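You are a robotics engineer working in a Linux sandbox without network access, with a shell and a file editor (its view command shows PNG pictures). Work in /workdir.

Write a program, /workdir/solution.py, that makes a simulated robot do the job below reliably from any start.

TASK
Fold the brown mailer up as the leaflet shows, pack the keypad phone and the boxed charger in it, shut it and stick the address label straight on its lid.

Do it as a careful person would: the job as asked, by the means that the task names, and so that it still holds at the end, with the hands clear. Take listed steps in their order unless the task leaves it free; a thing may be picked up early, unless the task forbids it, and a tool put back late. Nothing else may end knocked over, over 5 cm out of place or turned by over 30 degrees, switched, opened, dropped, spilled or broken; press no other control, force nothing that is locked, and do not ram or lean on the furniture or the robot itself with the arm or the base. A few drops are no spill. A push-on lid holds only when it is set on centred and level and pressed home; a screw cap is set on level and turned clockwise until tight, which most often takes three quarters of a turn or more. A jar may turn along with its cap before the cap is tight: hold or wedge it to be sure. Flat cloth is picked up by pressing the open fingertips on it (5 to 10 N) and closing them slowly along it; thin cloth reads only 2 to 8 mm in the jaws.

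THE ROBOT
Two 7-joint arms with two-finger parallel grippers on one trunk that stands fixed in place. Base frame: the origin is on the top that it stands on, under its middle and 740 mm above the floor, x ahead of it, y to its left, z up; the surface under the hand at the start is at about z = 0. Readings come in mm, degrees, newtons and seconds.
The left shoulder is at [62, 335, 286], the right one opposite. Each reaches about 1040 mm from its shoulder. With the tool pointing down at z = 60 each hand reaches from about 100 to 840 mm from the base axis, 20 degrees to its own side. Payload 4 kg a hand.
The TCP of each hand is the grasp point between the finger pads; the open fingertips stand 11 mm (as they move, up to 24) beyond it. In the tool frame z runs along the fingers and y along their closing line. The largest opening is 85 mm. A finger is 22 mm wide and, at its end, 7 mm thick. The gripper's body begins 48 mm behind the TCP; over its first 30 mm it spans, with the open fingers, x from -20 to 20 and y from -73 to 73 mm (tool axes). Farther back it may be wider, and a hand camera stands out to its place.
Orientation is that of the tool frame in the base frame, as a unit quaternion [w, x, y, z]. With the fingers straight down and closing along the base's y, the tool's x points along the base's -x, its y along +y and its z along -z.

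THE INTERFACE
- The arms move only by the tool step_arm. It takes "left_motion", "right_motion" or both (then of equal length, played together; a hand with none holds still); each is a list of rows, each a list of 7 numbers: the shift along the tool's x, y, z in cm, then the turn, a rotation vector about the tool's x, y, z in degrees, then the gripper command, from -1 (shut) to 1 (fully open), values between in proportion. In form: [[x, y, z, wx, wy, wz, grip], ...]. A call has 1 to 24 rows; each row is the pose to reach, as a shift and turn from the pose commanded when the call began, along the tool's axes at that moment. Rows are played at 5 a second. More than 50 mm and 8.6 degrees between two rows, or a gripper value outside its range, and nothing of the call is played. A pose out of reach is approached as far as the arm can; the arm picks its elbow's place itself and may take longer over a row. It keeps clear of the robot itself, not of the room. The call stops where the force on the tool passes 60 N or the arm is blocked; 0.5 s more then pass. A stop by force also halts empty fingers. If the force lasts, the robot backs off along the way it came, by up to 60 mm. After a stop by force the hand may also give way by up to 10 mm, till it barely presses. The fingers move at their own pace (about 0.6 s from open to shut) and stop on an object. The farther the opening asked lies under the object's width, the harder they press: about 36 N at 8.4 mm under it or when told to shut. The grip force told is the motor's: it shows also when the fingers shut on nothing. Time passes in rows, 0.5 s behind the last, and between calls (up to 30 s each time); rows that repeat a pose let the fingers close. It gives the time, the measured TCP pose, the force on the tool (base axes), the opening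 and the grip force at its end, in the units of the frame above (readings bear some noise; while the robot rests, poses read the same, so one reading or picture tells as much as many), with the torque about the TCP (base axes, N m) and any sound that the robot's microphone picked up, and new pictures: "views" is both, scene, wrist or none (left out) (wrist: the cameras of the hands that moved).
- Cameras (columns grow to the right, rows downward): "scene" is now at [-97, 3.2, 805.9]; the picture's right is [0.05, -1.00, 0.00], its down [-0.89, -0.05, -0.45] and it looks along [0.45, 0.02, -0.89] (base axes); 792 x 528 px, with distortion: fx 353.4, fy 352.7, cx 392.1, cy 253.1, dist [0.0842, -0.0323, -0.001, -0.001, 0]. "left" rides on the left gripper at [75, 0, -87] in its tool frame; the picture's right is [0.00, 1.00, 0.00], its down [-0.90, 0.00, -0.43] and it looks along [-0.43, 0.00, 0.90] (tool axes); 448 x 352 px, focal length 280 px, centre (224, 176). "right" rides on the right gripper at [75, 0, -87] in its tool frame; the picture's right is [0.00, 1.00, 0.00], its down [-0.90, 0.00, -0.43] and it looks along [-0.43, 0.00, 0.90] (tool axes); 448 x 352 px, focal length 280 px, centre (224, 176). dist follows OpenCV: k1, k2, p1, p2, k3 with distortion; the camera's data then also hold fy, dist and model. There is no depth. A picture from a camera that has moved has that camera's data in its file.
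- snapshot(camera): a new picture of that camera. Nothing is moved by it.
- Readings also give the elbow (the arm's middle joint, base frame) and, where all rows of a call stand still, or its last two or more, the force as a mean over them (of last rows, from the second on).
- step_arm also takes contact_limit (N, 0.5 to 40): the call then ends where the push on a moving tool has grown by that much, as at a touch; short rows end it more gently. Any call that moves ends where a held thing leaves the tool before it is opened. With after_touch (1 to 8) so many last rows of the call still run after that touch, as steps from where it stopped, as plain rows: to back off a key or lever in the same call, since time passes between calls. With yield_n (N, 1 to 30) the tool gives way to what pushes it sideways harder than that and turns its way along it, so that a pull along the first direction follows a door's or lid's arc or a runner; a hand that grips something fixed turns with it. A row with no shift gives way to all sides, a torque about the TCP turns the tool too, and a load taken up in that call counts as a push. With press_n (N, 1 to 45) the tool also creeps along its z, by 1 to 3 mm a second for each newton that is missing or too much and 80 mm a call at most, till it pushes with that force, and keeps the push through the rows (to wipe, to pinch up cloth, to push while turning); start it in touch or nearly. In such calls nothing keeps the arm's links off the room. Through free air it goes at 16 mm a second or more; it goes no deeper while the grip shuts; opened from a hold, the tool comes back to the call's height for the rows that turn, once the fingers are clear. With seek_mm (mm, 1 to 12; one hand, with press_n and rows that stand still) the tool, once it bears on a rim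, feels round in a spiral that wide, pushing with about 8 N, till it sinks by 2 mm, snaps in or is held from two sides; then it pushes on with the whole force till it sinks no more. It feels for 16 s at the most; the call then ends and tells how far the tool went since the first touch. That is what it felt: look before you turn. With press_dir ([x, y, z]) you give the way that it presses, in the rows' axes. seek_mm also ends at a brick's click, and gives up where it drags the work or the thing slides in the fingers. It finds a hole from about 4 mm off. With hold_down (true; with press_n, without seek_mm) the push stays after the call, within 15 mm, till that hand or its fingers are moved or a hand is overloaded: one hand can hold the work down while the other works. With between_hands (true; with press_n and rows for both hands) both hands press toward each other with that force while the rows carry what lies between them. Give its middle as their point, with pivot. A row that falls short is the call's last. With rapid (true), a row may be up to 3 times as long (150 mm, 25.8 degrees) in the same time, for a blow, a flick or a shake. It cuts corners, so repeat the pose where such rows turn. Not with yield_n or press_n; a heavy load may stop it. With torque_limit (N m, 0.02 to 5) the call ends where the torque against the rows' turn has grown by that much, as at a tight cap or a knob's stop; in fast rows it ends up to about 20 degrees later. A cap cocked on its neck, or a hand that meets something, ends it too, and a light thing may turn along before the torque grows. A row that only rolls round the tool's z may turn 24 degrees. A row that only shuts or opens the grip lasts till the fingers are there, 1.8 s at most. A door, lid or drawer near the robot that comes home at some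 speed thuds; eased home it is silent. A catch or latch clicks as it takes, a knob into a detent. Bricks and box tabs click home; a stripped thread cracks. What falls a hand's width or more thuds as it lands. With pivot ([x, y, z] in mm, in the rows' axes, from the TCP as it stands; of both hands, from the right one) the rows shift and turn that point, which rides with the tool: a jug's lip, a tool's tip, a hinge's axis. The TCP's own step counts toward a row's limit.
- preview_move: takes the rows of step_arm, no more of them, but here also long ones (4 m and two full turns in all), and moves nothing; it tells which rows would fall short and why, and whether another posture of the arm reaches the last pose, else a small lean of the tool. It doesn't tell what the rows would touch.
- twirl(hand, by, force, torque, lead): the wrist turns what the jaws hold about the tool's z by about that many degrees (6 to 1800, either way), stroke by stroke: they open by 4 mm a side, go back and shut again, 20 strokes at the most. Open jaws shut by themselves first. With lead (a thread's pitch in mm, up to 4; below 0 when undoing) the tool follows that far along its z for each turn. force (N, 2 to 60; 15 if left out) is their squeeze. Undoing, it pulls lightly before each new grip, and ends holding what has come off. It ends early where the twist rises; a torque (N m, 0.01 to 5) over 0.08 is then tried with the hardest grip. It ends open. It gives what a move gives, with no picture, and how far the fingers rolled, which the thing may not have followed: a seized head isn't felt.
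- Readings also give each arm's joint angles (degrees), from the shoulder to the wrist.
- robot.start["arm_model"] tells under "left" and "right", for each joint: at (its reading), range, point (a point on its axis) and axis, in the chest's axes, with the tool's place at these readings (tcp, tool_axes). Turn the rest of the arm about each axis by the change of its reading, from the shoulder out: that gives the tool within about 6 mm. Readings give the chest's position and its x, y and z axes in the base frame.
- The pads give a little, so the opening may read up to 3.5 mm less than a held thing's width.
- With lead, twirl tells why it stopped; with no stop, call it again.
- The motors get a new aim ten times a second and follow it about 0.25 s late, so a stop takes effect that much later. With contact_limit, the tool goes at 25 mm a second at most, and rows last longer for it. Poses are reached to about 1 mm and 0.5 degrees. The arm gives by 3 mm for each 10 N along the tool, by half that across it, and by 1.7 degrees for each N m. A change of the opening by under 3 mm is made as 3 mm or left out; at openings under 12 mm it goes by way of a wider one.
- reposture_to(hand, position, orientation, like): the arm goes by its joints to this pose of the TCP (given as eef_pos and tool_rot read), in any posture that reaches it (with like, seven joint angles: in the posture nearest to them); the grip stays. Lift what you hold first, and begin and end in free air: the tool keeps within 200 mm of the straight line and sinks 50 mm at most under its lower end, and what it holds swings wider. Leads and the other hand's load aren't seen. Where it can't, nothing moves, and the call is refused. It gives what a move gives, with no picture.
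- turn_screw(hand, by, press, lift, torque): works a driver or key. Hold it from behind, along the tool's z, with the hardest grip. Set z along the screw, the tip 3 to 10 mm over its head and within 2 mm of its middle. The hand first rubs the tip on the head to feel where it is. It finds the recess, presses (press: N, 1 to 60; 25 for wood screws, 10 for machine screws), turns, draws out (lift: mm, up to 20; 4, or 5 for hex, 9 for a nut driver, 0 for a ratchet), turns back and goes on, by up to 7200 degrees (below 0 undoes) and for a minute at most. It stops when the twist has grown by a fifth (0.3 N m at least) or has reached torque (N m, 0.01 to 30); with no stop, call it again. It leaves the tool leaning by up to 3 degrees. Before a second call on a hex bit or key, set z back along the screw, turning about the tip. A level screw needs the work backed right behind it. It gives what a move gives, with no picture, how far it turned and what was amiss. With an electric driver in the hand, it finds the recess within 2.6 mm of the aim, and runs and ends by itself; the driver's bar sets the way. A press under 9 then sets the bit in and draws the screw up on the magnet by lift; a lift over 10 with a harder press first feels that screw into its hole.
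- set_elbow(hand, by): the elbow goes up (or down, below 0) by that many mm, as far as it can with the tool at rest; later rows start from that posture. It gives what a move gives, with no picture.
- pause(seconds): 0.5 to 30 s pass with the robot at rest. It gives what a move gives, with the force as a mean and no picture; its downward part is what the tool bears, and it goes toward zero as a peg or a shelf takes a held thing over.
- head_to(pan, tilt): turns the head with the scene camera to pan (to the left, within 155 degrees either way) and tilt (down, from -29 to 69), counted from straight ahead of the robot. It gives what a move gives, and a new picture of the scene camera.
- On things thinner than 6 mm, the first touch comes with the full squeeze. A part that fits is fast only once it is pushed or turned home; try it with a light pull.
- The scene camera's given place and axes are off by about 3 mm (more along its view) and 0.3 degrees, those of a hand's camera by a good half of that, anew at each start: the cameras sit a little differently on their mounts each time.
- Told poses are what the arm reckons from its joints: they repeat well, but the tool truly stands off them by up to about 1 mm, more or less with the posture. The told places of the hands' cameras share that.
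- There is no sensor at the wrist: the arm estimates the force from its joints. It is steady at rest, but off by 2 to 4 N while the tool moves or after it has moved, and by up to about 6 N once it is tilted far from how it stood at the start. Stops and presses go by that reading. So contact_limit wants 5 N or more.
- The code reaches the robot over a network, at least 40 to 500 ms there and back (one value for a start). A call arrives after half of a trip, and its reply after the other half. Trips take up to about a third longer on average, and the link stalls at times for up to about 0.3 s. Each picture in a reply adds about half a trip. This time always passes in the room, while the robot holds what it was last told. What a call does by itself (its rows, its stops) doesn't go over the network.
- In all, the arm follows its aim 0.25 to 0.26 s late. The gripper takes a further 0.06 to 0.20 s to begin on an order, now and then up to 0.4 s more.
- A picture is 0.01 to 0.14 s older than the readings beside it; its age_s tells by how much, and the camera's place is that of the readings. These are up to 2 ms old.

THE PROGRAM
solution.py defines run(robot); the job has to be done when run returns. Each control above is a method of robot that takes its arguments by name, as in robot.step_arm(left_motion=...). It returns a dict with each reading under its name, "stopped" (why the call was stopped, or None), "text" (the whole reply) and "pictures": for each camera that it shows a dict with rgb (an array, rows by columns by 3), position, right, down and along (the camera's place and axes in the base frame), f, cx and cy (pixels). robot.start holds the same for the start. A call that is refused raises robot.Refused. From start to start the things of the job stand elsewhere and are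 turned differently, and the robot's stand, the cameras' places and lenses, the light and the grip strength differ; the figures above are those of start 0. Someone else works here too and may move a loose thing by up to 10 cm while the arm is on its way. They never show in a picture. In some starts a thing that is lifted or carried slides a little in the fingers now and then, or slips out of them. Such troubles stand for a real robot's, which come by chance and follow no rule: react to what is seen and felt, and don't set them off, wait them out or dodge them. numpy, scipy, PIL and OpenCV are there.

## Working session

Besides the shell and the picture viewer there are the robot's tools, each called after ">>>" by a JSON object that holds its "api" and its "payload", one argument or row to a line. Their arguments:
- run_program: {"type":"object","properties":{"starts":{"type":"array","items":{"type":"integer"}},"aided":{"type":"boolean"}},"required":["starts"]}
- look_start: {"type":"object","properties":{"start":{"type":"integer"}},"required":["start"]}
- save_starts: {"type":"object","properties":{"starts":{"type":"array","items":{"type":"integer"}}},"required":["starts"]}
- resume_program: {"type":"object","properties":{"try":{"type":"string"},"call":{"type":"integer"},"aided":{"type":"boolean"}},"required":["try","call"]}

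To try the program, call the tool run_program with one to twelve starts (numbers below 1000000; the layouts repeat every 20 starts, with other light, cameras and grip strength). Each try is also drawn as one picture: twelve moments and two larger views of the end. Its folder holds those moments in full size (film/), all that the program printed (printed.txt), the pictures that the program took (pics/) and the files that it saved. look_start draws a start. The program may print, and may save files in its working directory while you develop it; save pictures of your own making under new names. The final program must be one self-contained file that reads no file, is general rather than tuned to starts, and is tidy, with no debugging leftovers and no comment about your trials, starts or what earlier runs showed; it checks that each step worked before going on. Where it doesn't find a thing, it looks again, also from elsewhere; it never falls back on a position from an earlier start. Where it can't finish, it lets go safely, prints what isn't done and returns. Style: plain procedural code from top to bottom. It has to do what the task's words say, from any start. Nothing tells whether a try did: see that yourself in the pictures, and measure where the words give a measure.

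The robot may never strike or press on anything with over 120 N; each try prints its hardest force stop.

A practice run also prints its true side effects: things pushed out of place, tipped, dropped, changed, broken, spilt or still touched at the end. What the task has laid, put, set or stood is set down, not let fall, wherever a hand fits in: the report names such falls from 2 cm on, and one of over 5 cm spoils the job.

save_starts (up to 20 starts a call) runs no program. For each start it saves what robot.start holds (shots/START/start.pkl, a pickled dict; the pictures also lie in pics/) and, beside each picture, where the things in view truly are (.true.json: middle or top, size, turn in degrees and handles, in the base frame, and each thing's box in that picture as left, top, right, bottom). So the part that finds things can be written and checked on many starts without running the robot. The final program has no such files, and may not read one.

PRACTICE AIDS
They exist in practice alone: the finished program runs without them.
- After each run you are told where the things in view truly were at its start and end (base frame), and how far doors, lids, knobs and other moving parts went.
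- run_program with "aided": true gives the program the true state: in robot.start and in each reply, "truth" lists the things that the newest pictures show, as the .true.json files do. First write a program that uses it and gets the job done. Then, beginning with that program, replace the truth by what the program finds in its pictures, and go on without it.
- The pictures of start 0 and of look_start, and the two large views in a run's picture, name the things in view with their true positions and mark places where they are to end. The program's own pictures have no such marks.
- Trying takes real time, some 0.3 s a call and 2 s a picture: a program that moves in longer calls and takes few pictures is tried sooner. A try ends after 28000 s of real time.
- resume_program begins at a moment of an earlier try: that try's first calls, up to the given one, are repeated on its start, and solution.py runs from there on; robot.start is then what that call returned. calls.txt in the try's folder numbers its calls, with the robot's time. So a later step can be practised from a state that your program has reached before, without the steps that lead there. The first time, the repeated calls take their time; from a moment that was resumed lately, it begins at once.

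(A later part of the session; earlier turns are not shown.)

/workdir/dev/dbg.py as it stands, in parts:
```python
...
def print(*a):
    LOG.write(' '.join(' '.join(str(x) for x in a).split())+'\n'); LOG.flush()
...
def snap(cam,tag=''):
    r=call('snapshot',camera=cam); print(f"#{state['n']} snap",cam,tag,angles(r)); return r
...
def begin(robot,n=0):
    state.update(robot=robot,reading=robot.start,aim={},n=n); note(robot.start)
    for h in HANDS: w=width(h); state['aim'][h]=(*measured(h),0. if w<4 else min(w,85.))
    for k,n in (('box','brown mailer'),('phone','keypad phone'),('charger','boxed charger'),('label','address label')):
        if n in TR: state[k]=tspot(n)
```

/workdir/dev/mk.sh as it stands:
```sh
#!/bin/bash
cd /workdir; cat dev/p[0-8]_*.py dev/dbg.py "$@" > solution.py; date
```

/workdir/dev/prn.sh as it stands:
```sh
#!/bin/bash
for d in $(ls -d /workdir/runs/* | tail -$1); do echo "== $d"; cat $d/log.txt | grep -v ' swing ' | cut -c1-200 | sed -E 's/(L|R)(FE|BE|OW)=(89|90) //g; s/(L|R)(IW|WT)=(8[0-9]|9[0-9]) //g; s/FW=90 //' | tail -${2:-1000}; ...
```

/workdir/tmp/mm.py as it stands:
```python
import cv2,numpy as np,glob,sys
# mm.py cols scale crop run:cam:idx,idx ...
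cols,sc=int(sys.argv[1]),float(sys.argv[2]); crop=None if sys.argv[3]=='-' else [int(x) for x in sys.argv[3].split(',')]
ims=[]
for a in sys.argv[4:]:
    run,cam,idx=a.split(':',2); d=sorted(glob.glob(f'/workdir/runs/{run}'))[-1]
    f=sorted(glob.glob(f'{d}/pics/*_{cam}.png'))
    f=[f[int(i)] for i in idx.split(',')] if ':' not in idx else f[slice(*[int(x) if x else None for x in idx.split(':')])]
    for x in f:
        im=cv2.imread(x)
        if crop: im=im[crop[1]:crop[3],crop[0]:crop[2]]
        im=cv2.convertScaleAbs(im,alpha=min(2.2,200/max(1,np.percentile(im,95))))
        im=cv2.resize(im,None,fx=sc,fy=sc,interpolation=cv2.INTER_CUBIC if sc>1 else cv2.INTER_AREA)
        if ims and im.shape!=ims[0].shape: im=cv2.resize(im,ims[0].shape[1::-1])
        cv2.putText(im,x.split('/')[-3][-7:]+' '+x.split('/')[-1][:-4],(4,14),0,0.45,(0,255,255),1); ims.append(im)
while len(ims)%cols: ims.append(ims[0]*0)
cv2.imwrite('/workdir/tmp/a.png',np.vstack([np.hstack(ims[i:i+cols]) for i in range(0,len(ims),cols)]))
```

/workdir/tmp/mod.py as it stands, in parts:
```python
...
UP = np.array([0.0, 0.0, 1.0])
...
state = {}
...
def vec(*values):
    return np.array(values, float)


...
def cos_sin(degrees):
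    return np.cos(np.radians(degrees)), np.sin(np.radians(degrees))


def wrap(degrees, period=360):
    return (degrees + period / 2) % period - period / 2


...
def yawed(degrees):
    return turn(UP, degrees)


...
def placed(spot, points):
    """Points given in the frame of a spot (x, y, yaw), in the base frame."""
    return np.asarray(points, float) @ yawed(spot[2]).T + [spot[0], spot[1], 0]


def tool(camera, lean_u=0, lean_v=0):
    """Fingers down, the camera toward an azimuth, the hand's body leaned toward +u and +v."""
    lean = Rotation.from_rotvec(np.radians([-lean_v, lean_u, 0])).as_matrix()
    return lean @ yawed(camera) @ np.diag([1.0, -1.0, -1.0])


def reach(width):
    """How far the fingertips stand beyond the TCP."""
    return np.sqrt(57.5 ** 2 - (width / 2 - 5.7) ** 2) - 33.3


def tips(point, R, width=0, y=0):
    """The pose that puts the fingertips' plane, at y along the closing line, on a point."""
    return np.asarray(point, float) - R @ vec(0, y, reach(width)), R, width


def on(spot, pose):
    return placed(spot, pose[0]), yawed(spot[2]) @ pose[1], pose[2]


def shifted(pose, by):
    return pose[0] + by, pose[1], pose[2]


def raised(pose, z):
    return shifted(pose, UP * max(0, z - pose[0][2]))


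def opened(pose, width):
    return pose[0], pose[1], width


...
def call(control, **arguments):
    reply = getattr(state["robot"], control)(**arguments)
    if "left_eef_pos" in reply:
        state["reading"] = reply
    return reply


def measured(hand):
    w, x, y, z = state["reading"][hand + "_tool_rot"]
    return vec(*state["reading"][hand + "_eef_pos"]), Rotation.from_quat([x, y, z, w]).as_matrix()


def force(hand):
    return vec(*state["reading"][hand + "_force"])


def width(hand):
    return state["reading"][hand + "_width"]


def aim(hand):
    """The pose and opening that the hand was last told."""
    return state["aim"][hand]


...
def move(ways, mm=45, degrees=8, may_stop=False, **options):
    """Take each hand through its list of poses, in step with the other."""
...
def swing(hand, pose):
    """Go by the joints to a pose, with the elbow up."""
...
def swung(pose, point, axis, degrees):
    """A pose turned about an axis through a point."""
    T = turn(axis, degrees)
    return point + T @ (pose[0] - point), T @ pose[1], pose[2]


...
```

>>> {"api": "run_program", "payload": {
  "starts": [1,21,41,61,81,101],
  "aided": true
}}

```text
start 1: the program ran to its end; ended at 35 s after 14 calls; force stops 0; side effects: post label is still touched; picture: runs/044_start1/film.png
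truly, at the start (base frame, mm): brown mailer middle [349.0, 45.0, 2.0], turned 157.0 degrees; keypad phone middle [338.0, 489.0, 8.0], turned 8.0 degrees; brown mailer inside top [347.0, 42.0, 3.0], turned 157.0 degrees; boxed charger middle [409.0, 345.0, 12.0], turned 83.0 degrees; address label middle [433.0, -237.0, 75.0], turned -90.0 degrees; brown mailer back wall middle [315.0, -33.0, 2.0], turned to -0.0 degrees (shut 90.0, open 0.0); brown mailer left back ear middle [425.0, -79.0, 2.0], turned to 0.0 degrees (shut 90.0, open 0.0); brown mailer left outer wall middle [469.0, -6.0, 2.0], turned to -0.0 degrees (shut 90.0, open 0.0); brown mailer front wall middle [382.0, 124.0, 2.0], turned to 0.0 degrees (shut 90.0, open 0.0); brown mailer left wall top middle [501.0, -19.0, 2.0], turned to 0.0 degrees (shut 90.0, open 0.0); brown mailer left front ear middle [491.0, 76.0, 2.0], turned to -0.0 degrees (shut 90.0, open 0.0); brown mailer lid middle [282.0, -111.0, 2.0], turned to -0.0 degrees (shut 90.0, open 0.0); brown mailer left lid wing middle [384.0, -154.0, 2.0], turned to 0.0 degrees (shut 90.0, open 0.0); brown mailer left inner wall middle [532.0, -33.0, 2.0], turned to 0.0 degrees (shut 90.0, open 0.0); brown mailer right back ear middle [207.0, 15.0, 2.0], turned to 0.0 degrees (shut 90.0, open 0.0); leaflet middle [641.0, 465.0, 133.0], turned -90.0 degrees
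truly, at the end (base frame, mm): brown mailer middle [349.0, 45.0, 2.0], turned 157.0 degrees; keypad phone middle [338.0, 489.0, 8.0], turned 8.0 degrees; brown mailer inside top [347.0, 42.0, 3.0], turned 157.0 degrees; boxed charger middle [409.0, 345.0, 12.0], turned 83.0 degrees; address label middle [433.0, -237.0, 90.0], turned -90.0 degrees; label feeder middle [470.0, -237.0, 38.0], turned -90.0 degrees; brown mailer left back ear middle [425.0, -79.0, 2.0], turned to 0.0 degrees (shut 90.0, open 0.0); brown mailer left lid wing middle [384.0, -154.0, 2.0], turned to 0.0 degrees (shut 90.0, open 0.0); brown mailer left outer wall middle [469.0, -6.0, 2.0], turned to -0.0 degrees (shut 90.0, open 0.0); brown mailer left inner wall middle [532.0, -33.0, 2.0], turned to 0.0 degrees (shut 90.0, open 0.0); brown mailer back wall middle [315.0, -33.0, 2.0], turned to -0.0 degrees (shut 90.0, open 0.0); brown mailer lid middle [282.0, -111.0, 2.0], turned to -0.0 degrees (shut 90.0, open 0.0); brown mailer tuck flap middle [251.0, -184.0, 2.0], turned to -0.0 degrees (shut 90.0, open 0.0); brown mailer left front ear middle [491.0, 76.0, 2.0], turned to -0.0 degrees (shut 90.0, open 0.0); brown mailer front wall middle [382.0, 124.0, 2.0], turned to 0.0 degrees (shut 90.0, open 0.0); brown mailer right back ear middle [207.0, 15.0, 2.0], turned to 0.0 degrees (shut 90.0, open 0.0)
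truly, parts that move: brown mailer back wall turns from 90 (shut) to 0 (open) degrees: -0 at the start, -0 to -0 on the way, -0 at the end; brown mailer left back ear turns from 90 (shut) to 0 (open) degrees: 0 at the start, 0 to 0 on the way, 0 at the end; brown mailer left outer wall turns from 90 (shut) to 0 (open) degrees: -0 at the start, -0 to -0 on the way, -0 at the end; brown mailer front wall turns from 90 (shut) to 0 (open) degrees: 0 at the start, 0 to 0 on the way, 0 at the end; brown mailer left wall top turns from 90 (shut) to 0 (open) degrees: 0 at the start, 0 to 0 on the way, 0 at the end; brown mailer left front ear turns from 90 (shut) to 0 (open) degrees: -0 at the start, -0 to -0 on the way, -0 at the end; brown mailer lid turns from 90 (shut) to 0 (open) degrees: -0 at the start, -0 to -0 on the way, -0 at the end; brown mailer left lid wing turns from 90 (shut) to 0 (open) degrees: 0 at the start, 0 to 0 on the way, 0 at the end

start 21: the program ran to its end; ended at 40 s after 16 calls; force stops 0; side effects: post label is still touched; picture: runs/044_start21/film.png
truly, at the start (base frame, mm): brown mailer middle [349.0, 45.0, 2.0], turned 157.0 degrees; keypad phone middle [338.0, 489.0, 8.0], turned 8.0 degrees; brown mailer inside top [347.0, 42.0, 3.0], turned 157.0 degrees; boxed charger middle [409.0, 345.0, 12.0], turned 83.0 degrees; address label middle [433.0, -237.0, 75.0], turned -90.0 degrees; leaflet middle [641.0, 465.0, 133.0], turned -90.0 degrees; brown mailer left back ear middle [425.0, -79.0, 2.0], turned to 0.0 degrees (shut 90.0, open 0.0); brown mailer back wall middle [315.0, -33.0, 2.0], turned to -0.0 degrees (shut 90.0, open 0.0); brown mailer left lid wing middle [384.0, -154.0, 2.0],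 turned to 0.0 degrees (shut 90.0, open 0.0); brown mailer lid middle [282.0, -111.0, 2.0], turned to -0.0 degrees (shut 90.0, open 0.0); brown mailer left outer wall middle [469.0, -6.0, 2.0], turned to -0.0 degrees (shut 90.0, open 0.0); brown mailer left wall top middle [501.0, -19.0, 2.0], turned to 0.0 degrees (shut 90.0, open 0.0); label feeder middle [470.0, -237.0, 38.0], turned -90.0 degrees; brown mailer front wall middle [382.0, 124.0, 2.0], turned to 0.0 degrees (shut 90.0, open 0.0); brown mailer left inner wall middle [532.0, -33.0, 2.0], turned to 0.0 degrees (shut 90.0, open 0.0); brown mailer right front ear middle [273.0, 169.0, 2.0], turned to -0.0 degrees (shut 90.0, open 0.0)
truly, at the end (base frame, mm): brown mailer middle [349.0, 45.0, 2.0], turned 157.0 degrees; keypad phone middle [338.0, 489.0, 8.0], turned 8.0 degrees; brown mailer inside top [347.0, 42.0, 3.0], turned 157.0 degrees; boxed charger middle [409.0, 345.0, 12.0], turned 83.0 degrees; address label middle [434.0, -238.0, 91.0], turned -89.0 degrees; label feeder middle [470.0, -237.0, 38.0], turned -89.0 degrees; brown mailer left back ear middle [425.0, -79.0, 2.0], turned to 0.0 degrees (shut 90.0, open 0.0); brown mailer left lid wing middle [384.0, -154.0, 2.0], turned to 0.0 degrees (shut 90.0, open 0.0); brown mailer left outer wall middle [469.0, -6.0, 2.0], turned to -0.0 degrees (shut 90.0, open 0.0); brown mailer left inner wall middle [532.0, -33.0, 2.0], turned to 0.0 degrees (shut 90.0, open 0.0); brown mailer back wall middle [315.0, -33.0, 2.0], turned to -0.0 degrees (shut 90.0, open 0.0); brown mailer lid middle [282.0, -111.0, 2.0], turned to -0.0 degrees (shut 90.0, open 0.0); brown mailer tuck flap middle [251.0, -184.0, 2.0], turned to -0.0 degrees (shut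 90.0, open 0.0); brown mailer left front ear middle [491.0, 76.0, 2.0], turned to -0.0 degrees (shut 90.0, open 0.0); brown mailer front wall middle [382.0, 124.0, 2.0], turned to 0.0 degrees (shut 90.0, open 0.0); brown mailer right back ear middle [207.0, 15.0, 2.0], turned to 0.0 degrees (shut 90.0, open 0.0)
truly, parts that move: brown mailer left back ear turns from 90 (shut) to 0 (open) degrees: 0 at the start, 0 to 0 on the way, 0 at the end; brown mailer back wall turns from 90 (shut) to 0 (open) degrees: -0 at the start, -0 to -0 on the way, -0 at the end; brown mailer left lid wing turns from 90 (shut) to 0 (open) degrees: 0 at the start, 0 to 0 on the way, 0 at the end; brown mailer lid turns from 90 (shut) to 0 (open) degrees: -0 at the start, -0 to -0 on the way, -0 at the end; brown mailer left outer wall turns from 90 (shut) to 0 (open) degrees: -0 at the start, -0 to -0 on the way, -0 at the end; brown mailer left wall top turns from 90 (shut) to 0 (open) degrees: 0 at the start, 0 to 0 on the way, 0 at the end; brown mailer front wall turns from 90 (shut) to 0 (open) degrees: 0 at the start, 0 to 0 on the way, 0 at the end; brown mailer left inner wall turns from 90 (shut) to 0 (open) degrees: 0 at the start, 0 to 0 on the way, 0 at the end

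start 41: the program ran to its end; ended at 45 s after 19 calls; force stops 0; side effects: post label is still touched; picture: runs/044_start41/film.png
truly, at the start (base frame, mm): brown mailer middle [349.0, 45.0, 2.0], turned 157.0 degrees; keypad phone middle [338.0, 489.0, 8.0], turned 8.0 degrees; brown mailer inside top [347.0, 42.0, 3.0], turned 157.0 degrees; boxed charger middle [409.0, 345.0, 12.0], turned 83.0 degrees; address label middle [433.0, -237.0, 75.0], turned -90.0 degrees; leaflet middle [641.0, 465.0, 133.0], turned -90.0 degrees; brown mailer back wall middle [315.0, -33.0, 2.0], turned to -0.0 degrees (shut 90.0, open 0.0); brown mailer left outer wall middle [469.0, -6.0, 2.0], turned to -0.0 degrees (shut 90.0, open 0.0); brown mailer left back ear middle [425.0, -79.0, 2.0], turned to 0.0 degrees (shut 90.0, open 0.0); brown mailer front wall middle [382.0, 124.0, 2.0], turned to 0.0 degrees (shut 90.0, open 0.0); brown mailer left wall top middle [501.0, -19.0, 2.0], turned to 0.0 degrees (shut 90.0, open 0.0); brown mailer left front ear middle [491.0, 76.0, 2.0], turned to -0.0 degrees (shut 90.0, open 0.0); brown mailer lid middle [282.0, -110.0, 2.0], turned to -0.0 degrees (shut 90.0, open 0.0); brown mailer left lid wing middle [384.0, -154.0, 2.0], turned to 0.0 degrees (shut 90.0, open 0.0); brown mailer left inner wall middle [532.0, -33.0, 2.0], turned to 0.0 degrees (shut 90.0, open 0.0); brown mailer right back ear middle [207.0, 15.0, 2.0], turned to 0.0 degrees (shut 90.0, open 0.0)
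truly, at the end (base frame, mm): brown mailer middle [349.0, 45.0, 2.0], turned 157.0 degrees; keypad phone middle [338.0, 489.0, 8.0], turned 8.0 degrees; brown mailer inside top [347.0, 42.0, 3.0], turned 157.0 degrees; boxed charger middle [409.0, 345.0, 12.0], turned 83.0 degrees; address label middle [415.0, -237.0, 98.0], turned -91.0 degrees; label feeder middle [468.0, -237.0, 38.0], turned -90.0 degrees; brown mailer left back ear middle [425.0, -79.0, 2.0], turned to 0.0 degrees (shut 90.0, open 0.0); brown mailer left lid wing middle [384.0, -154.0, 2.0], turned to 0.0 degrees (shut 90.0, open 0.0); brown mailer left outer wall middle [469.0, -6.0, 2.0], turned to -0.0 degrees (shut 90.0, open 0.0); brown mailer left inner wall middle [532.0, -33.0, 2.0], turned to 0.0 degrees (shut 90.0, open 0.0); brown mailer back wall middle [315.0, -33.0, 2.0], turned to -0.0 degrees (shut 90.0, open 0.0); brown mailer lid middle [282.0, -110.0, 2.0], turned to -0.0 degrees (shut 90.0, open 0.0); brown mailer tuck flap middle [251.0, -184.0, 2.0], turned to -0.0 degrees (shut 90.0, open 0.0); brown mailer left front ear middle [491.0, 76.0, 2.0], turned to -0.0 degrees (shut 90.0, open 0.0); brown mailer front wall middle [382.0, 124.0, 2.0], turned to 0.0 degrees (shut 90.0, open 0.0); brown mailer right back ear middle [207.0, 15.0, 2.0], turned to 0.0 degrees (shut 90.0, open 0.0)
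truly, parts that move: brown mailer back wall turns from 90 (shut) to 0 (open) degrees: -0 at the start, -0 to -0 on the way, -0 at the end; brown mailer left outer wall turns from 90 (shut) to 0 (open) degrees: -0 at the start, -0 to -0 on the way, -0 at the end; brown mailer left back ear turns from 90 (shut) to 0 (open) degrees: 0 at the start, 0 to 0 on the way, 0 at the end; brown mailer front wall turns from 90 (shut) to 0 (open) degrees: 0 at the start, 0 to 0 on the way, 0 at the end; brown mailer left wall top turns from 90 (shut) to 0 (open) degrees: 0 at the start, 0 to 0 on the way, 0 at the end; brown mailer left front ear turns from 90 (shut) to 0 (open) degrees: -0 at the start, -0 to -0 on the way, -0 at the end; brown mailer lid turns from 90 (shut) to 0 (open) degrees: -0 at the start, -0 to -0 on the way, -0 at the end; brown mailer left lid wing turns from 90 (shut) to 0 (open) degrees: 0 at the start, 0 to 0 on the way, 0 at the end

start 61: the program ran to its end; ended at 41 s after 19 calls; force stops 0; side effects: post label is still touched; picture: runs/044_start61/film.png
truly, at the start (base frame, mm): brown mailer middle [349.0, 45.0, 2.0], turned 157.0 degrees; keypad phone middle [338.0, 489.0, 8.0], turned 8.0 degrees; brown mailer inside top [347.0, 42.0, 3.0], turned 157.0 degrees; boxed charger middle [409.0, 345.0, 12.0], turned 83.0 degrees; address label middle [433.0, -237.0, 75.0], turned -90.0 degrees; brown mailer left outer wall middle [469.0, -6.0, 2.0], turned to -0.0 degrees (shut 90.0, open 0.0); brown mailer left wall top middle [501.0, -19.0, 2.0], turned to 0.0 degrees (shut 90.0, open 0.0); brown mailer left back ear middle [425.0, -79.0, 2.0], turned to 0.0 degrees (shut 90.0, open 0.0); brown mailer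 left inner wall middle [532.0, -33.0, 2.0], turned to 0.0 degrees (shut 90.0, open 0.0); brown mailer left front ear middle [491.0, 76.0, 2.0], turned to -0.0 degrees (shut 90.0, open 0.0); brown mailer back wall middle [315.0, -33.0, 2.0], turned to -0.0 degrees (shut 90.0, open 0.0); brown mailer left lid wing middle [384.0, -154.0, 2.0], turned to 0.0 degrees (shut 90.0, open 0.0); label feeder middle [470.0, -237.0, 38.0], turned -90.0 degrees; brown mailer front wall middle [382.0, 124.0, 2.0], turned to 0.0 degrees (shut 90.0, open 0.0); brown mailer lid middle [282.0, -111.0, 2.0], turned to -0.0 degrees (shut 90.0, open 0.0); brown mailer right back ear middle [207.0, 15.0, 2.0], turned to 0.0 degrees (shut 90.0, open 0.0)
truly, at the end (base frame, mm): brown mailer middle [349.0, 45.0, 2.0], turned 157.0 degrees; keypad phone middle [338.0, 489.0, 8.0], turned 8.0 degrees; brown mailer inside top [347.0, 42.0, 3.0], turned 157.0 degrees; boxed charger middle [409.0, 345.0, 12.0], turned 83.0 degrees; address label middle [434.0, -236.0, 103.0], turned -92.0 degrees; label feeder middle [470.0, -237.0, 38.0], turned -90.0 degrees; brown mailer left back ear middle [425.0, -79.0, 2.0], turned to 0.0 degrees (shut 90.0, open 0.0); brown mailer left lid wing middle [384.0, -154.0, 2.0], turned to 0.0 degrees (shut 90.0, open 0.0); brown mailer left outer wall middle [469.0, -6.0, 2.0], turned to -0.0 degrees (shut 90.0, open 0.0); brown mailer left inner wall middle [532.0, -33.0, 2.0], turned to 0.0 degrees (shut 90.0, open 0.0); brown mailer back wall middle [315.0, -33.0, 2.0], turned to -0.0 degrees (shut 90.0, open 0.0); brown mailer lid middle [282.0, -111.0, 2.0], turned to -0.0 degrees (shut 90.0, open 0.0); brown mailer tuck flap middle [251.0, -184.0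, 2.0], turned to -0.0 degrees (shut 90.0, open 0.0); brown mailer left front ear middle [491.0, 76.0, 2.0], turned to -0.0 degrees (shut 90.0, open 0.0); brown mailer front wall middle [382.0, 124.0, 2.0], turned to 0.0 degrees (shut 90.0, open 0.0); brown mailer right back ear middle [207.0, 15.0, 2.0], turned to 0.0 degrees (shut 90.0, open 0.0)
truly, parts that move: brown mailer left outer wall turns from 90 (shut) to 0 (open) degrees: -0 at the start, -0 to -0 on the way, -0 at the end; brown mailer left wall top turns from 90 (shut) to 0 (open) degrees: 0 at the start, 0 to 0 on the way, 0 at the end; brown mailer left back ear turns from 90 (shut) to 0 (open) degrees: 0 at the start, 0 to 0 on the way, 0 at the end; brown mailer left inner wall turns from 90 (shut) to 0 (open) degrees: 0 at the start, 0 to 0 on the way, 0 at the end; brown mailer left front ear turns from 90 (shut) to 0 (open) degrees: -0 at the start, -0 to -0 on the way, -0 at the end; brown mailer back wall turns from 90 (shut) to 0 (open) degrees: -0 at the start, -0 to -0 on the way, -0 at the end; brown mailer left lid wing turns from 90 (shut) to 0 (open) degrees: 0 at the start, 0 to 0 on the way, 0 at the end; brown mailer front wall turns from 90 (shut) to 0 (open) degrees: 0 at the start, 0 to 0 on the way, 0 at the end

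start 81: the program crashed; ended at 0 s after 1 calls; force stops 0; side effects: none; picture: runs/044_start81/film.png
truly, at the start (base frame, mm): brown mailer middle [349.0, 45.0, 2.0], turned 157.0 degrees; keypad phone middle [338.0, 489.0, 8.0], turned 8.0 degrees; brown mailer inside top [347.0, 42.0, 3.0], turned 157.0 degrees; boxed charger middle [409.0, 345.0, 12.0], turned 83.0 degrees; address label middle [433.0, -237.0, 75.0], turned -90.0 degrees; brown mailer back wall middle [315.0, -33.0, 2.0], turned to -0.0 degrees (shut 90.0, open 0.0); brown mailer left back ear middle [425.0, -79.0, 2.0], turned to 0.0 degrees (shut 90.0, open 0.0); brown mailer left outer wall middle [469.0, -6.0, 2.0], turned to -0.0 degrees (shut 90.0, open 0.0); brown mailer lid middle [282.0, -111.0, 2.0], turned to -0.0 degrees (shut 90.0, open 0.0); brown mailer left lid wing middle [384.0, -154.0, 2.0], turned to 0.0 degrees (shut 90.0, open 0.0); leaflet middle [641.0, 465.0, 133.0], turned -90.0 degrees; brown mailer left wall top middle [501.0, -19.0, 2.0], turned to 0.0 degrees (shut 90.0, open 0.0); brown mailer front wall middle [382.0, 124.0, 2.0], turned to 0.0 degrees (shut 90.0, open 0.0); brown mailer left inner wall middle [532.0, -33.0, 2.0], turned to 0.0 degrees (shut 90.0, open 0.0); brown mailer left front ear middle [491.0, 76.0, 2.0], turned to -0.0 degrees (shut 90.0, open 0.0); brown mailer right back ear middle [207.0, 15.0, 2.0], turned to 0.0 degrees (shut 90.0, open 0.0)
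truly, at the end (base frame, mm): brown mailer middle [349.0, 45.0, 2.0], turned 157.0 degrees; keypad phone middle [338.0, 489.0, 8.0], turned 8.0 degrees; brown mailer inside top [347.0, 42.0, 3.0], turned 157.0 degrees; boxed charger middle [409.0, 345.0, 12.0], turned 83.0 degrees; address label middle [433.0, -237.0, 75.0], turned -90.0 degrees; brown mailer back wall middle [315.0, -33.0, 2.0], turned to -0.0 degrees (shut 90.0, open 0.0); brown mailer left back ear middle [425.0, -79.0, 2.0], turned to 0.0 degrees (shut 90.0, open 0.0); brown mailer left outer wall middle [469.0, -6.0, 2.0], turned to -0.0 degrees (shut 90.0, open 0.0); brown mailer lid middle [282.0, -111.0, 2.0], turned to -0.0 degrees (shut 90.0, open 0.0); brown mailer left lid wing middle [384.0, -154.0, 2.0], turned to 0.0 degrees (shut 90.0, open 0.0); leaflet middle [641.0, 465.0, 133.0], turned -90.0 degrees; brown mailer left wall top middle [501.0, -19.0, 2.0], turned to 0.0 degrees (shut 90.0, open 0.0); brown mailer front wall middle [382.0, 124.0, 2.0], turned to 0.0 degrees (shut 90.0, open 0.0); brown mailer left inner wall middle [532.0, -33.0, 2.0], turned to 0.0 degrees (shut 90.0, open 0.0); brown mailer left front ear middle [491.0, 76.0, 2.0], turned to -0.0 degrees (shut 90.0, open 0.0); brown mailer right back ear middle [207.0, 15.0, 2.0], turned to 0.0 degrees (shut 90.0, open 0.0)
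truly, parts that move: brown mailer back wall turns from 90 (shut) to 0 (open) degrees: -0 at the start, -0 to -0 on the way, -0 at the end; brown mailer left back ear turns from 90 (shut) to 0 (open) degrees: 0 at the start, 0 to 0 on the way, 0 at the end; brown mailer left outer wall turns from 90 (shut) to 0 (open) degrees: -0 at the start, -0 to -0 on the way, -0 at the end; brown mailer lid turns from 90 (shut) to 0 (open) degrees: -0 at the start, -0 to -0 on the way, -0 at the end; brown mailer left lid wing turns from 90 (shut) to 0 (open) degrees: 0 at the start, 0 to 0 on the way, 0 at the end; brown mailer left wall top turns from 90 (shut) to 0 (open) degrees: 0 at the start, 0 to 0 on the way, 0 at the end; brown mailer front wall turns from 90 (shut) to 0 (open) degrees: 0 at the start, 0 to 0 on the way, 0 at the end; brown mailer left inner wall turns from 90 (shut) to 0 (open) degrees: 0 at the start, 0 to 0 on the way, 0 at the end
Traceback (most recent call last):
  File "solution.py", line 880, in run
    swing(h,raised(P(-58,62,60),200))
    ~~~~~^^^^^^^^^^^^^^^^^^^^^^^^^^^^
  File "solution.py", line 232, in swing
    reply = call("reposture_to", hand=hand, position=[float(v) for v in pose[0]], orientation=[w, x, y, z],
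  File "solution.py", line 826, in call
    r=_call(control,**k); state['n']=state.get('n',0)+1; note(r)
  File "solution.py", line 167, in call
    reply = getattr(state["robot"], control)(**arguments)
Refused: it found no way there; nothing moved

start 101: the program ran to its end; ended at 29 s after 12 calls; force stops 0; side effects: post label is still touched; picture: runs/044_start101/film.png
truly, at the start (base frame, mm): brown mailer middle [349.0, 45.0, 2.0], turned 157.0 degrees; keypad phone middle [338.0, 489.0, 8.0], turned 8.0 degrees; brown mailer inside top [347.0, 42.0, 3.0], turned 157.0 degrees; boxed charger middle [409.0, 345.0, 12.0], turned 83.0 degrees; address label middle [433.0, -237.0, 75.0], turned -90.0 degrees; leaflet middle [641.0, 465.0, 133.0], turned -90.0 degrees; brown mailer back wall middle [315.0, -33.0, 2.0], turned to -0.0 degrees (shut 90.0, open 0.0); brown mailer left outer wall middle [469.0, -6.0, 2.0], turned to -0.0 degrees (shut 90.0, open 0.0); brown mailer left back ear middle [425.0, -79.0, 2.0], turned to 0.0 degrees (shut 90.0, open 0.0); brown mailer front wall middle [382.0, 124.0, 2.0], turned to 0.0 degrees (shut 90.0, open 0.0); brown mailer left wall top middle [501.0, -19.0, 2.0], turned to 0.0 degrees (shut 90.0, open 0.0); brown mailer left front ear middle [491.0, 76.0, 2.0], turned to -0.0 degrees (shut 90.0, open 0.0); brown mailer lid middle [282.0, -111.0, 2.0], turned to -0.0 degrees (shut 90.0, open 0.0); brown mailer left lid wing middle [384.0, -154.0, 2.0], turned to 0.0 degrees (shut 90.0, open 0.0); brown mailer left inner wall middle [532.0, -33.0, 2.0], turned to 0.0 degrees (shut 90.0, open 0.0); brown mailer right back ear middle [207.0, 15.0, 2.0], turned to 0.0 degrees (shut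 90.0, open 0.0)
truly, at the end (base frame, mm): brown mailer middle [349.0, 45.0, 2.0], turned 157.0 degrees; brown mailer inside top [347.0, 42.0, 3.0], turned 157.0 degrees; boxed charger middle [409.0, 345.0, 12.0], turned 83.0 degrees; address label middle [433.0, -237.0, 78.0], turned -89.0 degrees; brown mailer left lid wing middle [384.0, -154.0, 2.0], turned to 0.0 degrees (shut 90.0, open 0.0); label feeder middle [470.0, -237.0, 38.0], turned -89.0 degrees; brown mailer lid middle [282.0, -111.0, 2.0], turned to -0.0 degrees (shut 90.0, open 0.0); brown mailer tuck flap middle [251.0, -184.0, 2.0], turned to -0.0 degrees (shut 90.0, open 0.0); brown mailer back wall middle [315.0, -33.0, 2.0], turned to -0.0 degrees (shut 90.0, open 0.0); brown mailer left outer wall middle [469.0, -6.0, 2.0], turned to -0.0 degrees (shut 90.0, open 0.0); brown mailer left wall top middle [501.0, -19.0, 2.0], turned to 0.0 degrees (shut 90.0, open 0.0); brown mailer left inner wall middle [532.0, -33.0, 2.0], turned to 0.0 degrees (shut 90.0, open 0.0); brown mailer right lid wing middle [181.0, -67.0, 2.0], turned to 0.0 degrees (shut 90.0, open 0.0); wide plug middle [376.0, -602.0, 4.0], turned -90.0 degrees; loan phone middle [559.0, -638.0, 68.0], turned -90.0 degrees; brown mailer right back ear middle [207.0, 15.0, 2.0], turned to 0.0 degrees (shut 90.0, open 0.0)
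truly, parts that move: brown mailer back wall turns from 90 (shut) to 0 (open) degrees: -0 at the start, -0 to -0 on the way, -0 at the end; brown mailer left outer wall turns from 90 (shut) to 0 (open) degrees: -0 at the start, -0 to -0 on the way, -0 at the end; brown mailer left back ear turns from 90 (shut) to 0 (open) degrees: 0 at the start, 0 to 0 on the way, 0 at the end; brown mailer front wall turns from 90 (shut) to 0 (open) degrees: 0 at the start, 0 to 0 on the way, 0 at the end; brown mailer left wall top turns from 90 (shut) to 0 (open) degrees: 0 at the start, 0 to 0 on the way, 0 at the end; brown mailer left front ear turns from 90 (shut) to 0 (open) degrees: -0 at the start, -0 to -0 on the way, -0 at the end; brown mailer lid turns from 90 (shut) to 0 (open) degrees: -0 at the start, -0 to -0 on the way, -0 at the end; brown mailer left lid wing turns from 90 (shut) to 0 (open) degrees: 0 at the start, 0 to 0 on the way, 0 at the end
```

```bash
cd /workdir && dev/prn.sh 6
```

```text
== /workdir/runs/044_start1
EXP 0
label shut [433.0, -237.0, 89.0] -90.0 0 [74.0, 105.0] feeder [470.0, -237.0, 38.0] 0
shut [ 41.6 -17.6 82.5] F [0. 2.5 0.4] w 0.3
CALL 6
1 [ 41.6 -17.7 82.5] F [-0.9 1.1 -3.1] w 0.3
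2 [ 41.6 -17.6 82.5] F [-1.3 1.8 -5.1] w 0.3
3 [ 41.7 -17.5 82.5] F [-2. 2.5 -7.8] w 0.3
4 [ 41.6 -17.6 82.5] F [ -2.5 2.9 -10.1] w 0.3
5 [ 41.5 -17.5 82.6] F [ -3.3 3.1 -13. ] w 0.3
label end [433.0, -237.0, 90.0] -90.0 0 [74.0, 105.0] feeder [470.0, -237.0, 38.0] 0
waited [ 41.1 -17.7 82.3] F [ -4.4 2.9 -13.2] w 0.3
label waited [433.0, -237.0, 90.0] -90.0 0 [74.0, 105.0] feeder [470.0, -237.0, 38.0] 0
== /workdir/runs/044_start101
EXP 5
label shut [433.0, -237.0, 75.0] -90.0 0 [74.0, 76.0] feeder [470.0, -237.0, 38.0] 0
shut [-33.3 -36.1 75.6] F [1.8 1.2 2. ] w 0.4
CALL 5
1 [-33.2 -36.2 75.8] F [ 0.6 -0.1 -3. ] w 0.4
2 [-33.1 -36.2 75.8] F [ 2.1 0.9 -6.2] w 0.4
3 [-33.1 -36.1 76. ] F [ 1.4 2.2 -10. ] w 0.4
4 [-33.1 -35.7 77.1] F [ 0.9 2.5 -13.3] w 0.8
label end [433.0, -237.0, 77.0] -90.0 0 [75.0, 78.0] feeder [470.0, -237.0, 38.0] 0
waited [-32.7 -36.1 80.1] F [ 1.3 0.4 -0.8] w 0.4
label waited [433.0, -237.0, 78.0] -89.0 7 [74.0, 81.0] feeder [470.0, -237.0, 38.0] 0
== /workdir/runs/044_start21
EXP 1
label shut [433.0, -237.0, 89.0] -90.0 0 [74.0, 105.0] feeder [470.0, -237.0, 38.0] 0
shut [ 42. -17.9 82.8] F [1.2 1.4 4.6] w 0.3
CALL 6
1 [ 41.9 -17.9 82.8] F [-0.7 -0.9 -2.1] w 0.3
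2 [ 41.9 -17.7 82.9] F [-1.3 -3.4 -3.5] w 0.3
3 [ 41.8 -17.7 83. ] F [-1.3 -5.8 -4.9] w 0.3
4 [ 41.8 -17.6 83.2] F [-1.8 -5.2 -7.1] w 0.3
5 [ 41.9 -17.6 83.4] F [-2.2 -5.7 -8.4] w 0.3
6 [ 41.9 -17.7 83.7] F [-3.4 -8.7 -8. ] w 0.3
8 [ 41.9 -16.7 85.4] F [-3.2 -8.8 -9.3] w 0.3
label end [434.0, -237.0, 91.0] -89.0 1 [76.0, 106.0] feeder [470.0, -237.0, 38.0] 1
waited [ 42.2 -16.7 85.4] F [-3.1 -8.9 -8.9] w 0.3
label waited [434.0, -238.0, 91.0] -89.0 1 [76.0, 106.0] feeder [470.0, -237.0, 38.0] 1
== /workdir/runs/044_start41
EXP 2
label shut [433.0, -237.0, 89.0] -90.0 0 [74.0, 105.0] feeder [470.0, -237.0, 38.0] 0
shut [ 42.1 -17.8 82.4] F [0.8 3.1 1.5] w 0.5
CALL 6
1 [ 42.2 -17.9 82.4] F [-0.9 1.5 -1.1] w 0.5
2 [ 42.1 -17.9 82.5] F [ 0.4 3.2 -3.1] w 0.5
3 [ 42.2 -17.9 82.6] F [-0.3 5.3 -6.7] w 0.5
4 [ 41.9 -19. 82.6] F [-1.4 5.2 -8.8] w 0.5
5 [ 41.6 -20.7 87. ] F [ 0.6 0.6 -0.6] w 0.5
6 [ 41.5 -20.7 88.3] F [-1.5 1.8 -1.8] w 0.5
8 [ 42.4 -25.5 88.6] F [ 1.1 -3.3 -1.4] w 0.5
10 [ 41.9 -27.1 91. ] F [ 1.3 -3.2 -1.6] w 0.5
14 [ 41.6 -30.2 93.5] F [ 0.3 -3.9 -1.7] w 0.5
20 [ 42. -35.8 99.2] F [-0.3 -2.3 -1.3] w 0.5
label end [415.0, -237.0, 98.0] -91.0 21 [75.0, 122.0] feeder [468.0, -237.0, 38.0] 0
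waited [ 42. -35.6 99.2] F [-0.2 -2.3 -1.3] w 0.5
label waited [415.0, -237.0, 98.0] -91.0 21 [75.0, 122.0] feeder [468.0, -237.0, 38.0] 0
== /workdir/runs/044_start61
EXP 3
label shut [433.0, -237.0, 89.0] -90.0 0 [74.0, 105.0] feeder [470.0, -237.0, 38.0] 0
shut [ 41.8 -18.2 82.5] F [-0.2 0.5 3.5] w 0.4
CALL 6
1 [ 41.7 -18.2 82.7] F [-0.8 1.7 -4.2] w 0.4
2 [ 41.8 -18.4 85.1] F [-0.6 -0.4 -2.7] w 0.4
3 [ 41.6 -18.3 85.9] F [-1.9 -0.9 -2.9] w 0.4
4 [ 41.3 -18.3 86.4] F [-0.4 1.2 -2.5] w 0.4
5 [ 41.1 -18.4 88.2] F [-1.3 -0.9 -1.8] w 0.4
6 [ 41. -18.2 89.6] F [-0.4 0.3 -1.6] w 0.4
8 [ 40.3 -18.5 91.7] F [-0.6 0.5 -1.4] w 0.4
10 [ 39.7 -18.1 94.1] F [-2.5 0. -2.1] w 0.4
14 [ 39.2 -17.8 100. ] F [-0.8 0.8 -2.1] w 0.4
20 [ 37.4 -18.9 106.9] F [-0.2 -0.1 -1.4] w 0.4
label end [434.0, -236.0, 103.0] -92.0 21 [75.0, 131.0] feeder [470.0, -237.0, 38.0] 0
waited [ 37. -18.9 107. ] F [-0.2 -0.2 -1.5] w 0.4
label waited [434.0, -236.0, 103.0] -92.0 21 [75.0, 131.0] feeder [470.0, -237.0, 38.0] 0
== /workdir/runs/044_start81
EXP 4
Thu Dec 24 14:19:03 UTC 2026
```

```bash
cd /workdir && cat > dev/e24.py <<'EOF'
def lab(tag,cam='left'):
    call('snapshot',camera=cam); e=TR['address label']; b=state['box']; B=yawed(b[2]); print('   label',tag,B.T@(vec(*e['centre'])-[b[0],b[1],0]),wrap(e['yaw']-b[2]),e['tilt'],e['foot_top_z'])
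def brief(h,tag):
    p,R=measured(h); p=p+R[:,2]*reach(width(h)); b=state['box']; B=yawed(b[2])
    print(tag,B.T@(p-[b[0],b[1],0]),'F',B.T@(force(h)-state.get('F0',0)),'w',width(h))
def run(robot):
    begin(robot,6); state['mat']=(436,84,0); L=(433,-237,-90); state['box']=L; B=yawed(L[2]); h='right'
    p=aim(h); state['aim']['left']=(*measured('left'),85.)
    move({h:[swung(p,placed(L,[-55,0,75]),B@vec(0,-1,0),k) for k in (1,2,3,4,5)]},mm=3,may_stop=True); brief(h,'peeled'); lab('peeled')
    move({h:[shifted(p,B@vec(0,-10,40)),shifted(p,B@vec(0,-10,90))]},mm=10,may_stop=True); lab('hang'); snap(h)
    T=(370,50,-113); state['box']=T
    def lay(a,lean,z=3.5):
        R=tool(0,0,-lean); c,s=cos_sin(a)
        return on(T,tips(vec(42,46-61.3*c,z+61.3*s)-R[:,2]*7.5,R))
    move({'left':[(vec(430,230,150),tool(0,0,0)@np.eye(3),85)]}); 
    swing('left',(vec(440,200,90),tool(0,0,60),85))
    move({h:[raised(lay(45,45),170),shifted(lay(45,45),UP*15)]},may_stop=True); lab('over'); brief(h,'over'); snap(h); print('CALL',state['n'])
    for a in (45,35,25,15,7,0):
        move({h:[lay(a,45)]},mm=5,may_stop=True); lab(str(a)); brief(h,str(a))
    print('CALL',state['n'])
    move({h:[opened(aim(h),14)]},may_stop=True); lab('open'); brief(h,'open')
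    for k in range(4):
        move({h:[shifted(aim(h),-aim(h)[1][:,2]*12)]},mm=5,may_stop=True); lab('away'); brief(h,'away')
    snap(h)
EOF
dev/mk.sh dev/e24.py
```

```text
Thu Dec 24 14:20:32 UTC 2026
```

>>> {"api": "resume_program", "payload": {
  "try": "044_start61",
  "call": 6,
  "aided": true
}}

```text
start 61: the program crashed; ended at 45 s after 8 calls; force stops 0; side effects: post label is still touched; picture: runs/045_start61/film.png
truly, at the start (base frame, mm): brown mailer middle [349.0, 45.0, 2.0], turned 157.0 degrees; keypad phone middle [338.0, 489.0, 8.0], turned 8.0 degrees; brown mailer inside top [347.0, 42.0, 3.0], turned 157.0 degrees; boxed charger middle [409.0, 345.0, 12.0], turned 83.0 degrees; address label middle [433.0, -237.0, 75.0], turned -90.0 degrees; brown mailer left outer wall middle [469.0, -6.0, 2.0], turned to -0.0 degrees (shut 90.0, open 0.0); brown mailer left wall top middle [501.0, -19.0, 2.0], turned to 0.0 degrees (shut 90.0, open 0.0); brown mailer left back ear middle [425.0, -79.0, 2.0], turned to 0.0 degrees (shut 90.0, open 0.0); brown mailer left inner wall middle [532.0, -33.0, 2.0], turned to 0.0 degrees (shut 90.0, open 0.0); brown mailer left front ear middle [491.0, 76.0, 2.0], turned to -0.0 degrees (shut 90.0, open 0.0); brown mailer back wall middle [315.0, -33.0, 2.0], turned to -0.0 degrees (shut 90.0, open 0.0); brown mailer left lid wing middle [384.0, -154.0, 2.0], turned to 0.0 degrees (shut 90.0, open 0.0); label feeder middle [470.0, -237.0, 38.0], turned -90.0 degrees; brown mailer front wall middle [382.0, 124.0, 2.0], turned to 0.0 degrees (shut 90.0, open 0.0); brown mailer lid middle [282.0, -111.0, 2.0], turned to -0.0 degrees (shut 90.0, open 0.0); brown mailer right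 back ear middle [207.0, 15.0, 2.0], turned to 0.0 degrees (shut 90.0, open 0.0)
truly, at the end (base frame, mm): brown mailer middle [349.0, 45.0, 2.0], turned 157.0 degrees; keypad phone middle [338.0, 489.0, 8.0], turned 8.0 degrees; brown mailer inside top [347.0, 42.0, 3.0], turned 157.0 degrees; boxed charger middle [409.0, 345.0, 12.0], turned 83.0 degrees; address label middle [379.0, 4.0, 133.0], turned -102.0 degrees; brown mailer front wall middle [382.0, 124.0, 2.0], turned to 0.0 degrees (shut 90.0, open 0.0); brown mailer left front ear middle [491.0, 76.0, 2.0], turned to -0.0 degrees (shut 90.0, open 0.0); brown mailer back wall middle [315.0, -33.0, 2.0], turned to -0.0 degrees (shut 90.0, open 0.0); brown mailer right front ear middle [273.0, 169.0, 2.0], turned to -0.0 degrees (shut 90.0, open 0.0); brown mailer left back ear middle [425.0, -79.0, 2.0], turned to 0.0 degrees (shut 90.0, open 0.0); brown mailer lid middle [282.0, -111.0, 2.0], turned to -0.0 degrees (shut 90.0, open 0.0); brown mailer left outer wall middle [469.0, -6.0, 2.0], turned to -0.0 degrees (shut 90.0, open 0.0); brown mailer left lid wing middle [384.0, -154.0, 2.0], turned to 0.0 degrees (shut 90.0, open 0.0); brown mailer right back ear middle [207.0, 15.0, 2.0], turned to 0.0 degrees (shut 90.0, open 0.0); brown mailer left wall top middle [501.0, -19.0, 2.0], turned to 0.0 degrees (shut 90.0, open 0.0); brown mailer right outer wall middle [229.0, 96.0, 2.0], turned to -0.0 degrees (shut 90.0, open 0.0)
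truly, parts that move: brown mailer left outer wall turns from 90 (shut) to 0 (open) degrees: -0 at the start, -0 to -0 on the way, -0 at the end; brown mailer left wall top turns from 90 (shut) to 0 (open) degrees: 0 at the start, 0 to 0 on the way, 0 at the end; brown mailer left back ear turns from 90 (shut) to 0 (open) degrees: 0 at the start, 0 to 0 on the way, 0 at the end; brown mailer left inner wall turns from 90 (shut) to 0 (open) degrees: 0 at the start, 0 to 0 on the way, 0 at the end; brown mailer left front ear turns from 90 (shut) to 0 (open) degrees: -0 at the start, -0 to -0 on the way, -0 at the end; brown mailer back wall turns from 90 (shut) to 0 (open) degrees: -0 at the start, -0 to -0 on the way, -0 at the end; brown mailer left lid wing turns from 90 (shut) to 0 (open) degrees: 0 at the start, 0 to 0 on the way, 0 at the end; brown mailer front wall turns from 90 (shut) to 0 (open) degrees: 0 at the start, 0 to 0 on the way, 0 at the end
Traceback (most recent call last):
  File "solution.py", line 872, in run
    move({h:[raised(lay(45,45),170),shifted(lay(45,45),UP*15)]},may_stop=True); lab('over'); brief(h,'over'); snap(h); print('CALL',state['n'])
    ~~~~^^^^^^^^^^^^^^^^^^^^^^^^^^^^^^^^^^^^^^^^^^^^^^^^^^^^^^^^^^^^^^^^^^^^^^
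  File "solution.py", line 221, in move
    raise Trouble(reply["stopped"] or "a pose was out of reach")
<run_path>.Trouble: a pose was out of reach
```

```bash
cd /workdir && dev/prn.sh 1; python3 tmp/mm.py 5 0.75 - '045*:left:1:' '045*:right:1:'
```

```text
== /workdir/runs/045_start61
peeled [ 40.7 -18.5 90.7] F [-0. -0.1 1.9] w 0.4
label peeled [ 0. 0. 94.] 0.0 11 [74.0, 114.0]
label hang [ 1. -25. 150.] 4.0 73 [105.0, 194.0]
#11 snap right | [349.0, 45.0, 2.0] 157.0 t0
#14 step_arm ["right hand out of reach, approached as far as the arm can: row 7 (row 7: the arm would meet the robot's body; short by 46.0 mm and 5.0 degrees)"]
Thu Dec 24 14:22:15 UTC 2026
```

View /workdir/tmp/a.png

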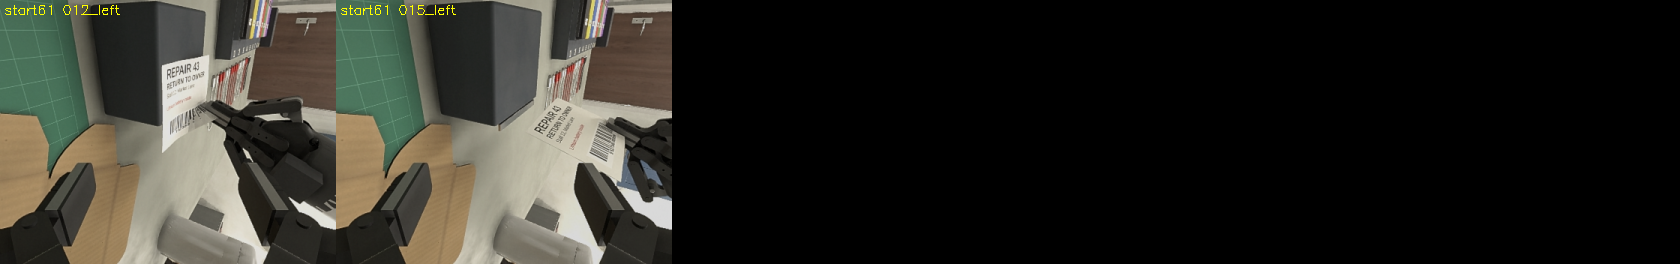

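```bash
cd /workdir && sed -i 's/T=(370,50,-113)/T=(349,45,-23)/; s/swing(.left.,(vec(440,200,90),tool(0,0,60),85))/swing("left",(vec(470,130,70),yawed(-50)@tool(90,0,55),85)); swing(h,raised(lay(45,45),170))/' dev/e24.py && dev/mk.sh dev/e24.py
```

```text
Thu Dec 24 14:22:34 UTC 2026
```

>>> {"api": "resume_program", "payload": {
  "try": "044_start61",
  "call": 6,
  "aided": true
}}

```text
start 61: the program crashed; ended at 40 s after 8 calls; force stops 0; side effects: post label is still touched; post leaflet is still touched; picture: runs/046_start61/film.png
truly, at the start (base frame, mm): brown mailer middle [349.0, 45.0, 2.0], turned 157.0 degrees; keypad phone middle [338.0, 489.0, 8.0], turned 8.0 degrees; brown mailer inside top [347.0, 42.0, 3.0], turned 157.0 degrees; boxed charger middle [409.0, 345.0, 12.0], turned 83.0 degrees; address label middle [433.0, -237.0, 75.0], turned -90.0 degrees; brown mailer left outer wall middle [469.0, -6.0, 2.0], turned to -0.0 degrees (shut 90.0, open 0.0); brown mailer left wall top middle [501.0, -19.0, 2.0], turned to 0.0 degrees (shut 90.0, open 0.0); brown mailer left back ear middle [425.0, -79.0, 2.0], turned to 0.0 degrees (shut 90.0, open 0.0); brown mailer left inner wall middle [532.0, -33.0, 2.0], turned to 0.0 degrees (shut 90.0, open 0.0); brown mailer left front ear middle [491.0, 76.0, 2.0], turned to -0.0 degrees (shut 90.0, open 0.0); brown mailer back wall middle [315.0, -33.0, 2.0], turned to -0.0 degrees (shut 90.0, open 0.0); brown mailer left lid wing middle [384.0, -154.0, 2.0], turned to 0.0 degrees (shut 90.0, open 0.0); label feeder middle [470.0, -237.0, 38.0], turned -90.0 degrees; brown mailer front wall middle [382.0, 124.0, 2.0], turned to 0.0 degrees (shut 90.0, open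 0.0); brown mailer lid middle [282.0, -111.0, 2.0], turned to -0.0 degrees (shut 90.0, open 0.0); brown mailer right back ear middle [207.0, 15.0, 2.0], turned to 0.0 degrees (shut 90.0, open 0.0)
truly, at the end (base frame, mm): brown mailer middle [349.0, 45.0, 2.0], turned 157.0 degrees; keypad phone middle [338.0, 489.0, 8.0], turned 8.0 degrees; brown mailer inside top [347.0, 42.0, 3.0], turned 157.0 degrees; boxed charger middle [409.0, 345.0, 12.0], turned 83.0 degrees; address label middle [408.0, -238.0, 150.0], turned -85.0 degrees; brown mailer left front ear middle [491.0, 76.0, 2.0], turned to -0.0 degrees (shut 90.0, open 0.0); brown mailer front wall middle [382.0, 124.0, 2.0], turned to 0.0 degrees (shut 90.0, open 0.0); brown mailer left outer wall middle [469.0, -6.0, 2.0], turned to -0.0 degrees (shut 90.0, open 0.0); brown mailer left wall top middle [501.0, -19.0, 2.0], turned to 0.0 degrees (shut 90.0, open 0.0); label feeder middle [470.0, -237.0, 38.0], turned -89.0 degrees; brown mailer left inner wall middle [532.0, -33.0, 2.0], turned to 0.0 degrees (shut 90.0, open 0.0); brown mailer right front ear middle [273.0, 169.0, 2.0], turned to -0.0 degrees (shut 90.0, open 0.0); brown mailer left back ear middle [425.0, -79.0, 2.0], turned to 0.0 degrees (shut 90.0, open 0.0); brown mailer left lid wing middle [384.0, -154.0, 2.0], turned to 0.0 degrees (shut 90.0, open 0.0); brown mailer back wall middle [315.0, -33.0, 2.0], turned to -0.0 degrees (shut 90.0, open 0.0); brown mailer right outer wall middle [229.0, 96.0, 2.0], turned to -0.0 degrees (shut 90.0, open 0.0)
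truly, parts that move: brown mailer left outer wall turns from 90 (shut) to 0 (open) degrees: -0 at the start, -0 to -0 on the way, -0 at the end; brown mailer left wall top turns from 90 (shut) to 0 (open) degrees: 0 at the start, 0 to 0 on the way, 0 at the end; brown mailer left back ear turns from 90 (shut) to 0 (open) degrees: 0 at the start, 0 to 0 on the way, 0 at the end; brown mailer left inner wall turns from 90 (shut) to 0 (open) degrees: 0 at the start, 0 to 0 on the way, 0 at the end; brown mailer left front ear turns from 90 (shut) to 0 (open) degrees: -0 at the start, -0 to -0 on the way, -0 at the end; brown mailer back wall turns from 90 (shut) to 0 (open) degrees: -0 at the start, -0 to -0 on the way, -0 at the end; brown mailer left lid wing turns from 90 (shut) to 0 (open) degrees: 0 at the start, 0 to 0 on the way, 0 at the end; brown mailer front wall turns from 90 (shut) to 0 (open) degrees: 0 at the start, 0 to 0 on the way, 0 at the end
Traceback (most recent call last):
  File "solution.py", line 871, in run
    swing("left",(vec(470,130,70),yawed(-50)@tool(90,0,55),85)); swing(h,raised(lay(45,45),170))
                                                                 ~~~~~^^^^^^^^^^^^^^^^^^^^^^^^^^
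  File "solution.py", line 232, in swing
    reply = call("reposture_to", hand=hand, position=[float(v) for v in pose[0]], orientation=[w, x, y, z],
  File "solution.py", line 826, in call
    r=_call(control,**k); state['n']=state.get('n',0)+1; note(r)
  File "solution.py", line 167, in call
    reply = getattr(state["robot"], control)(**arguments)
Refused: it found no way there; nothing moved
```

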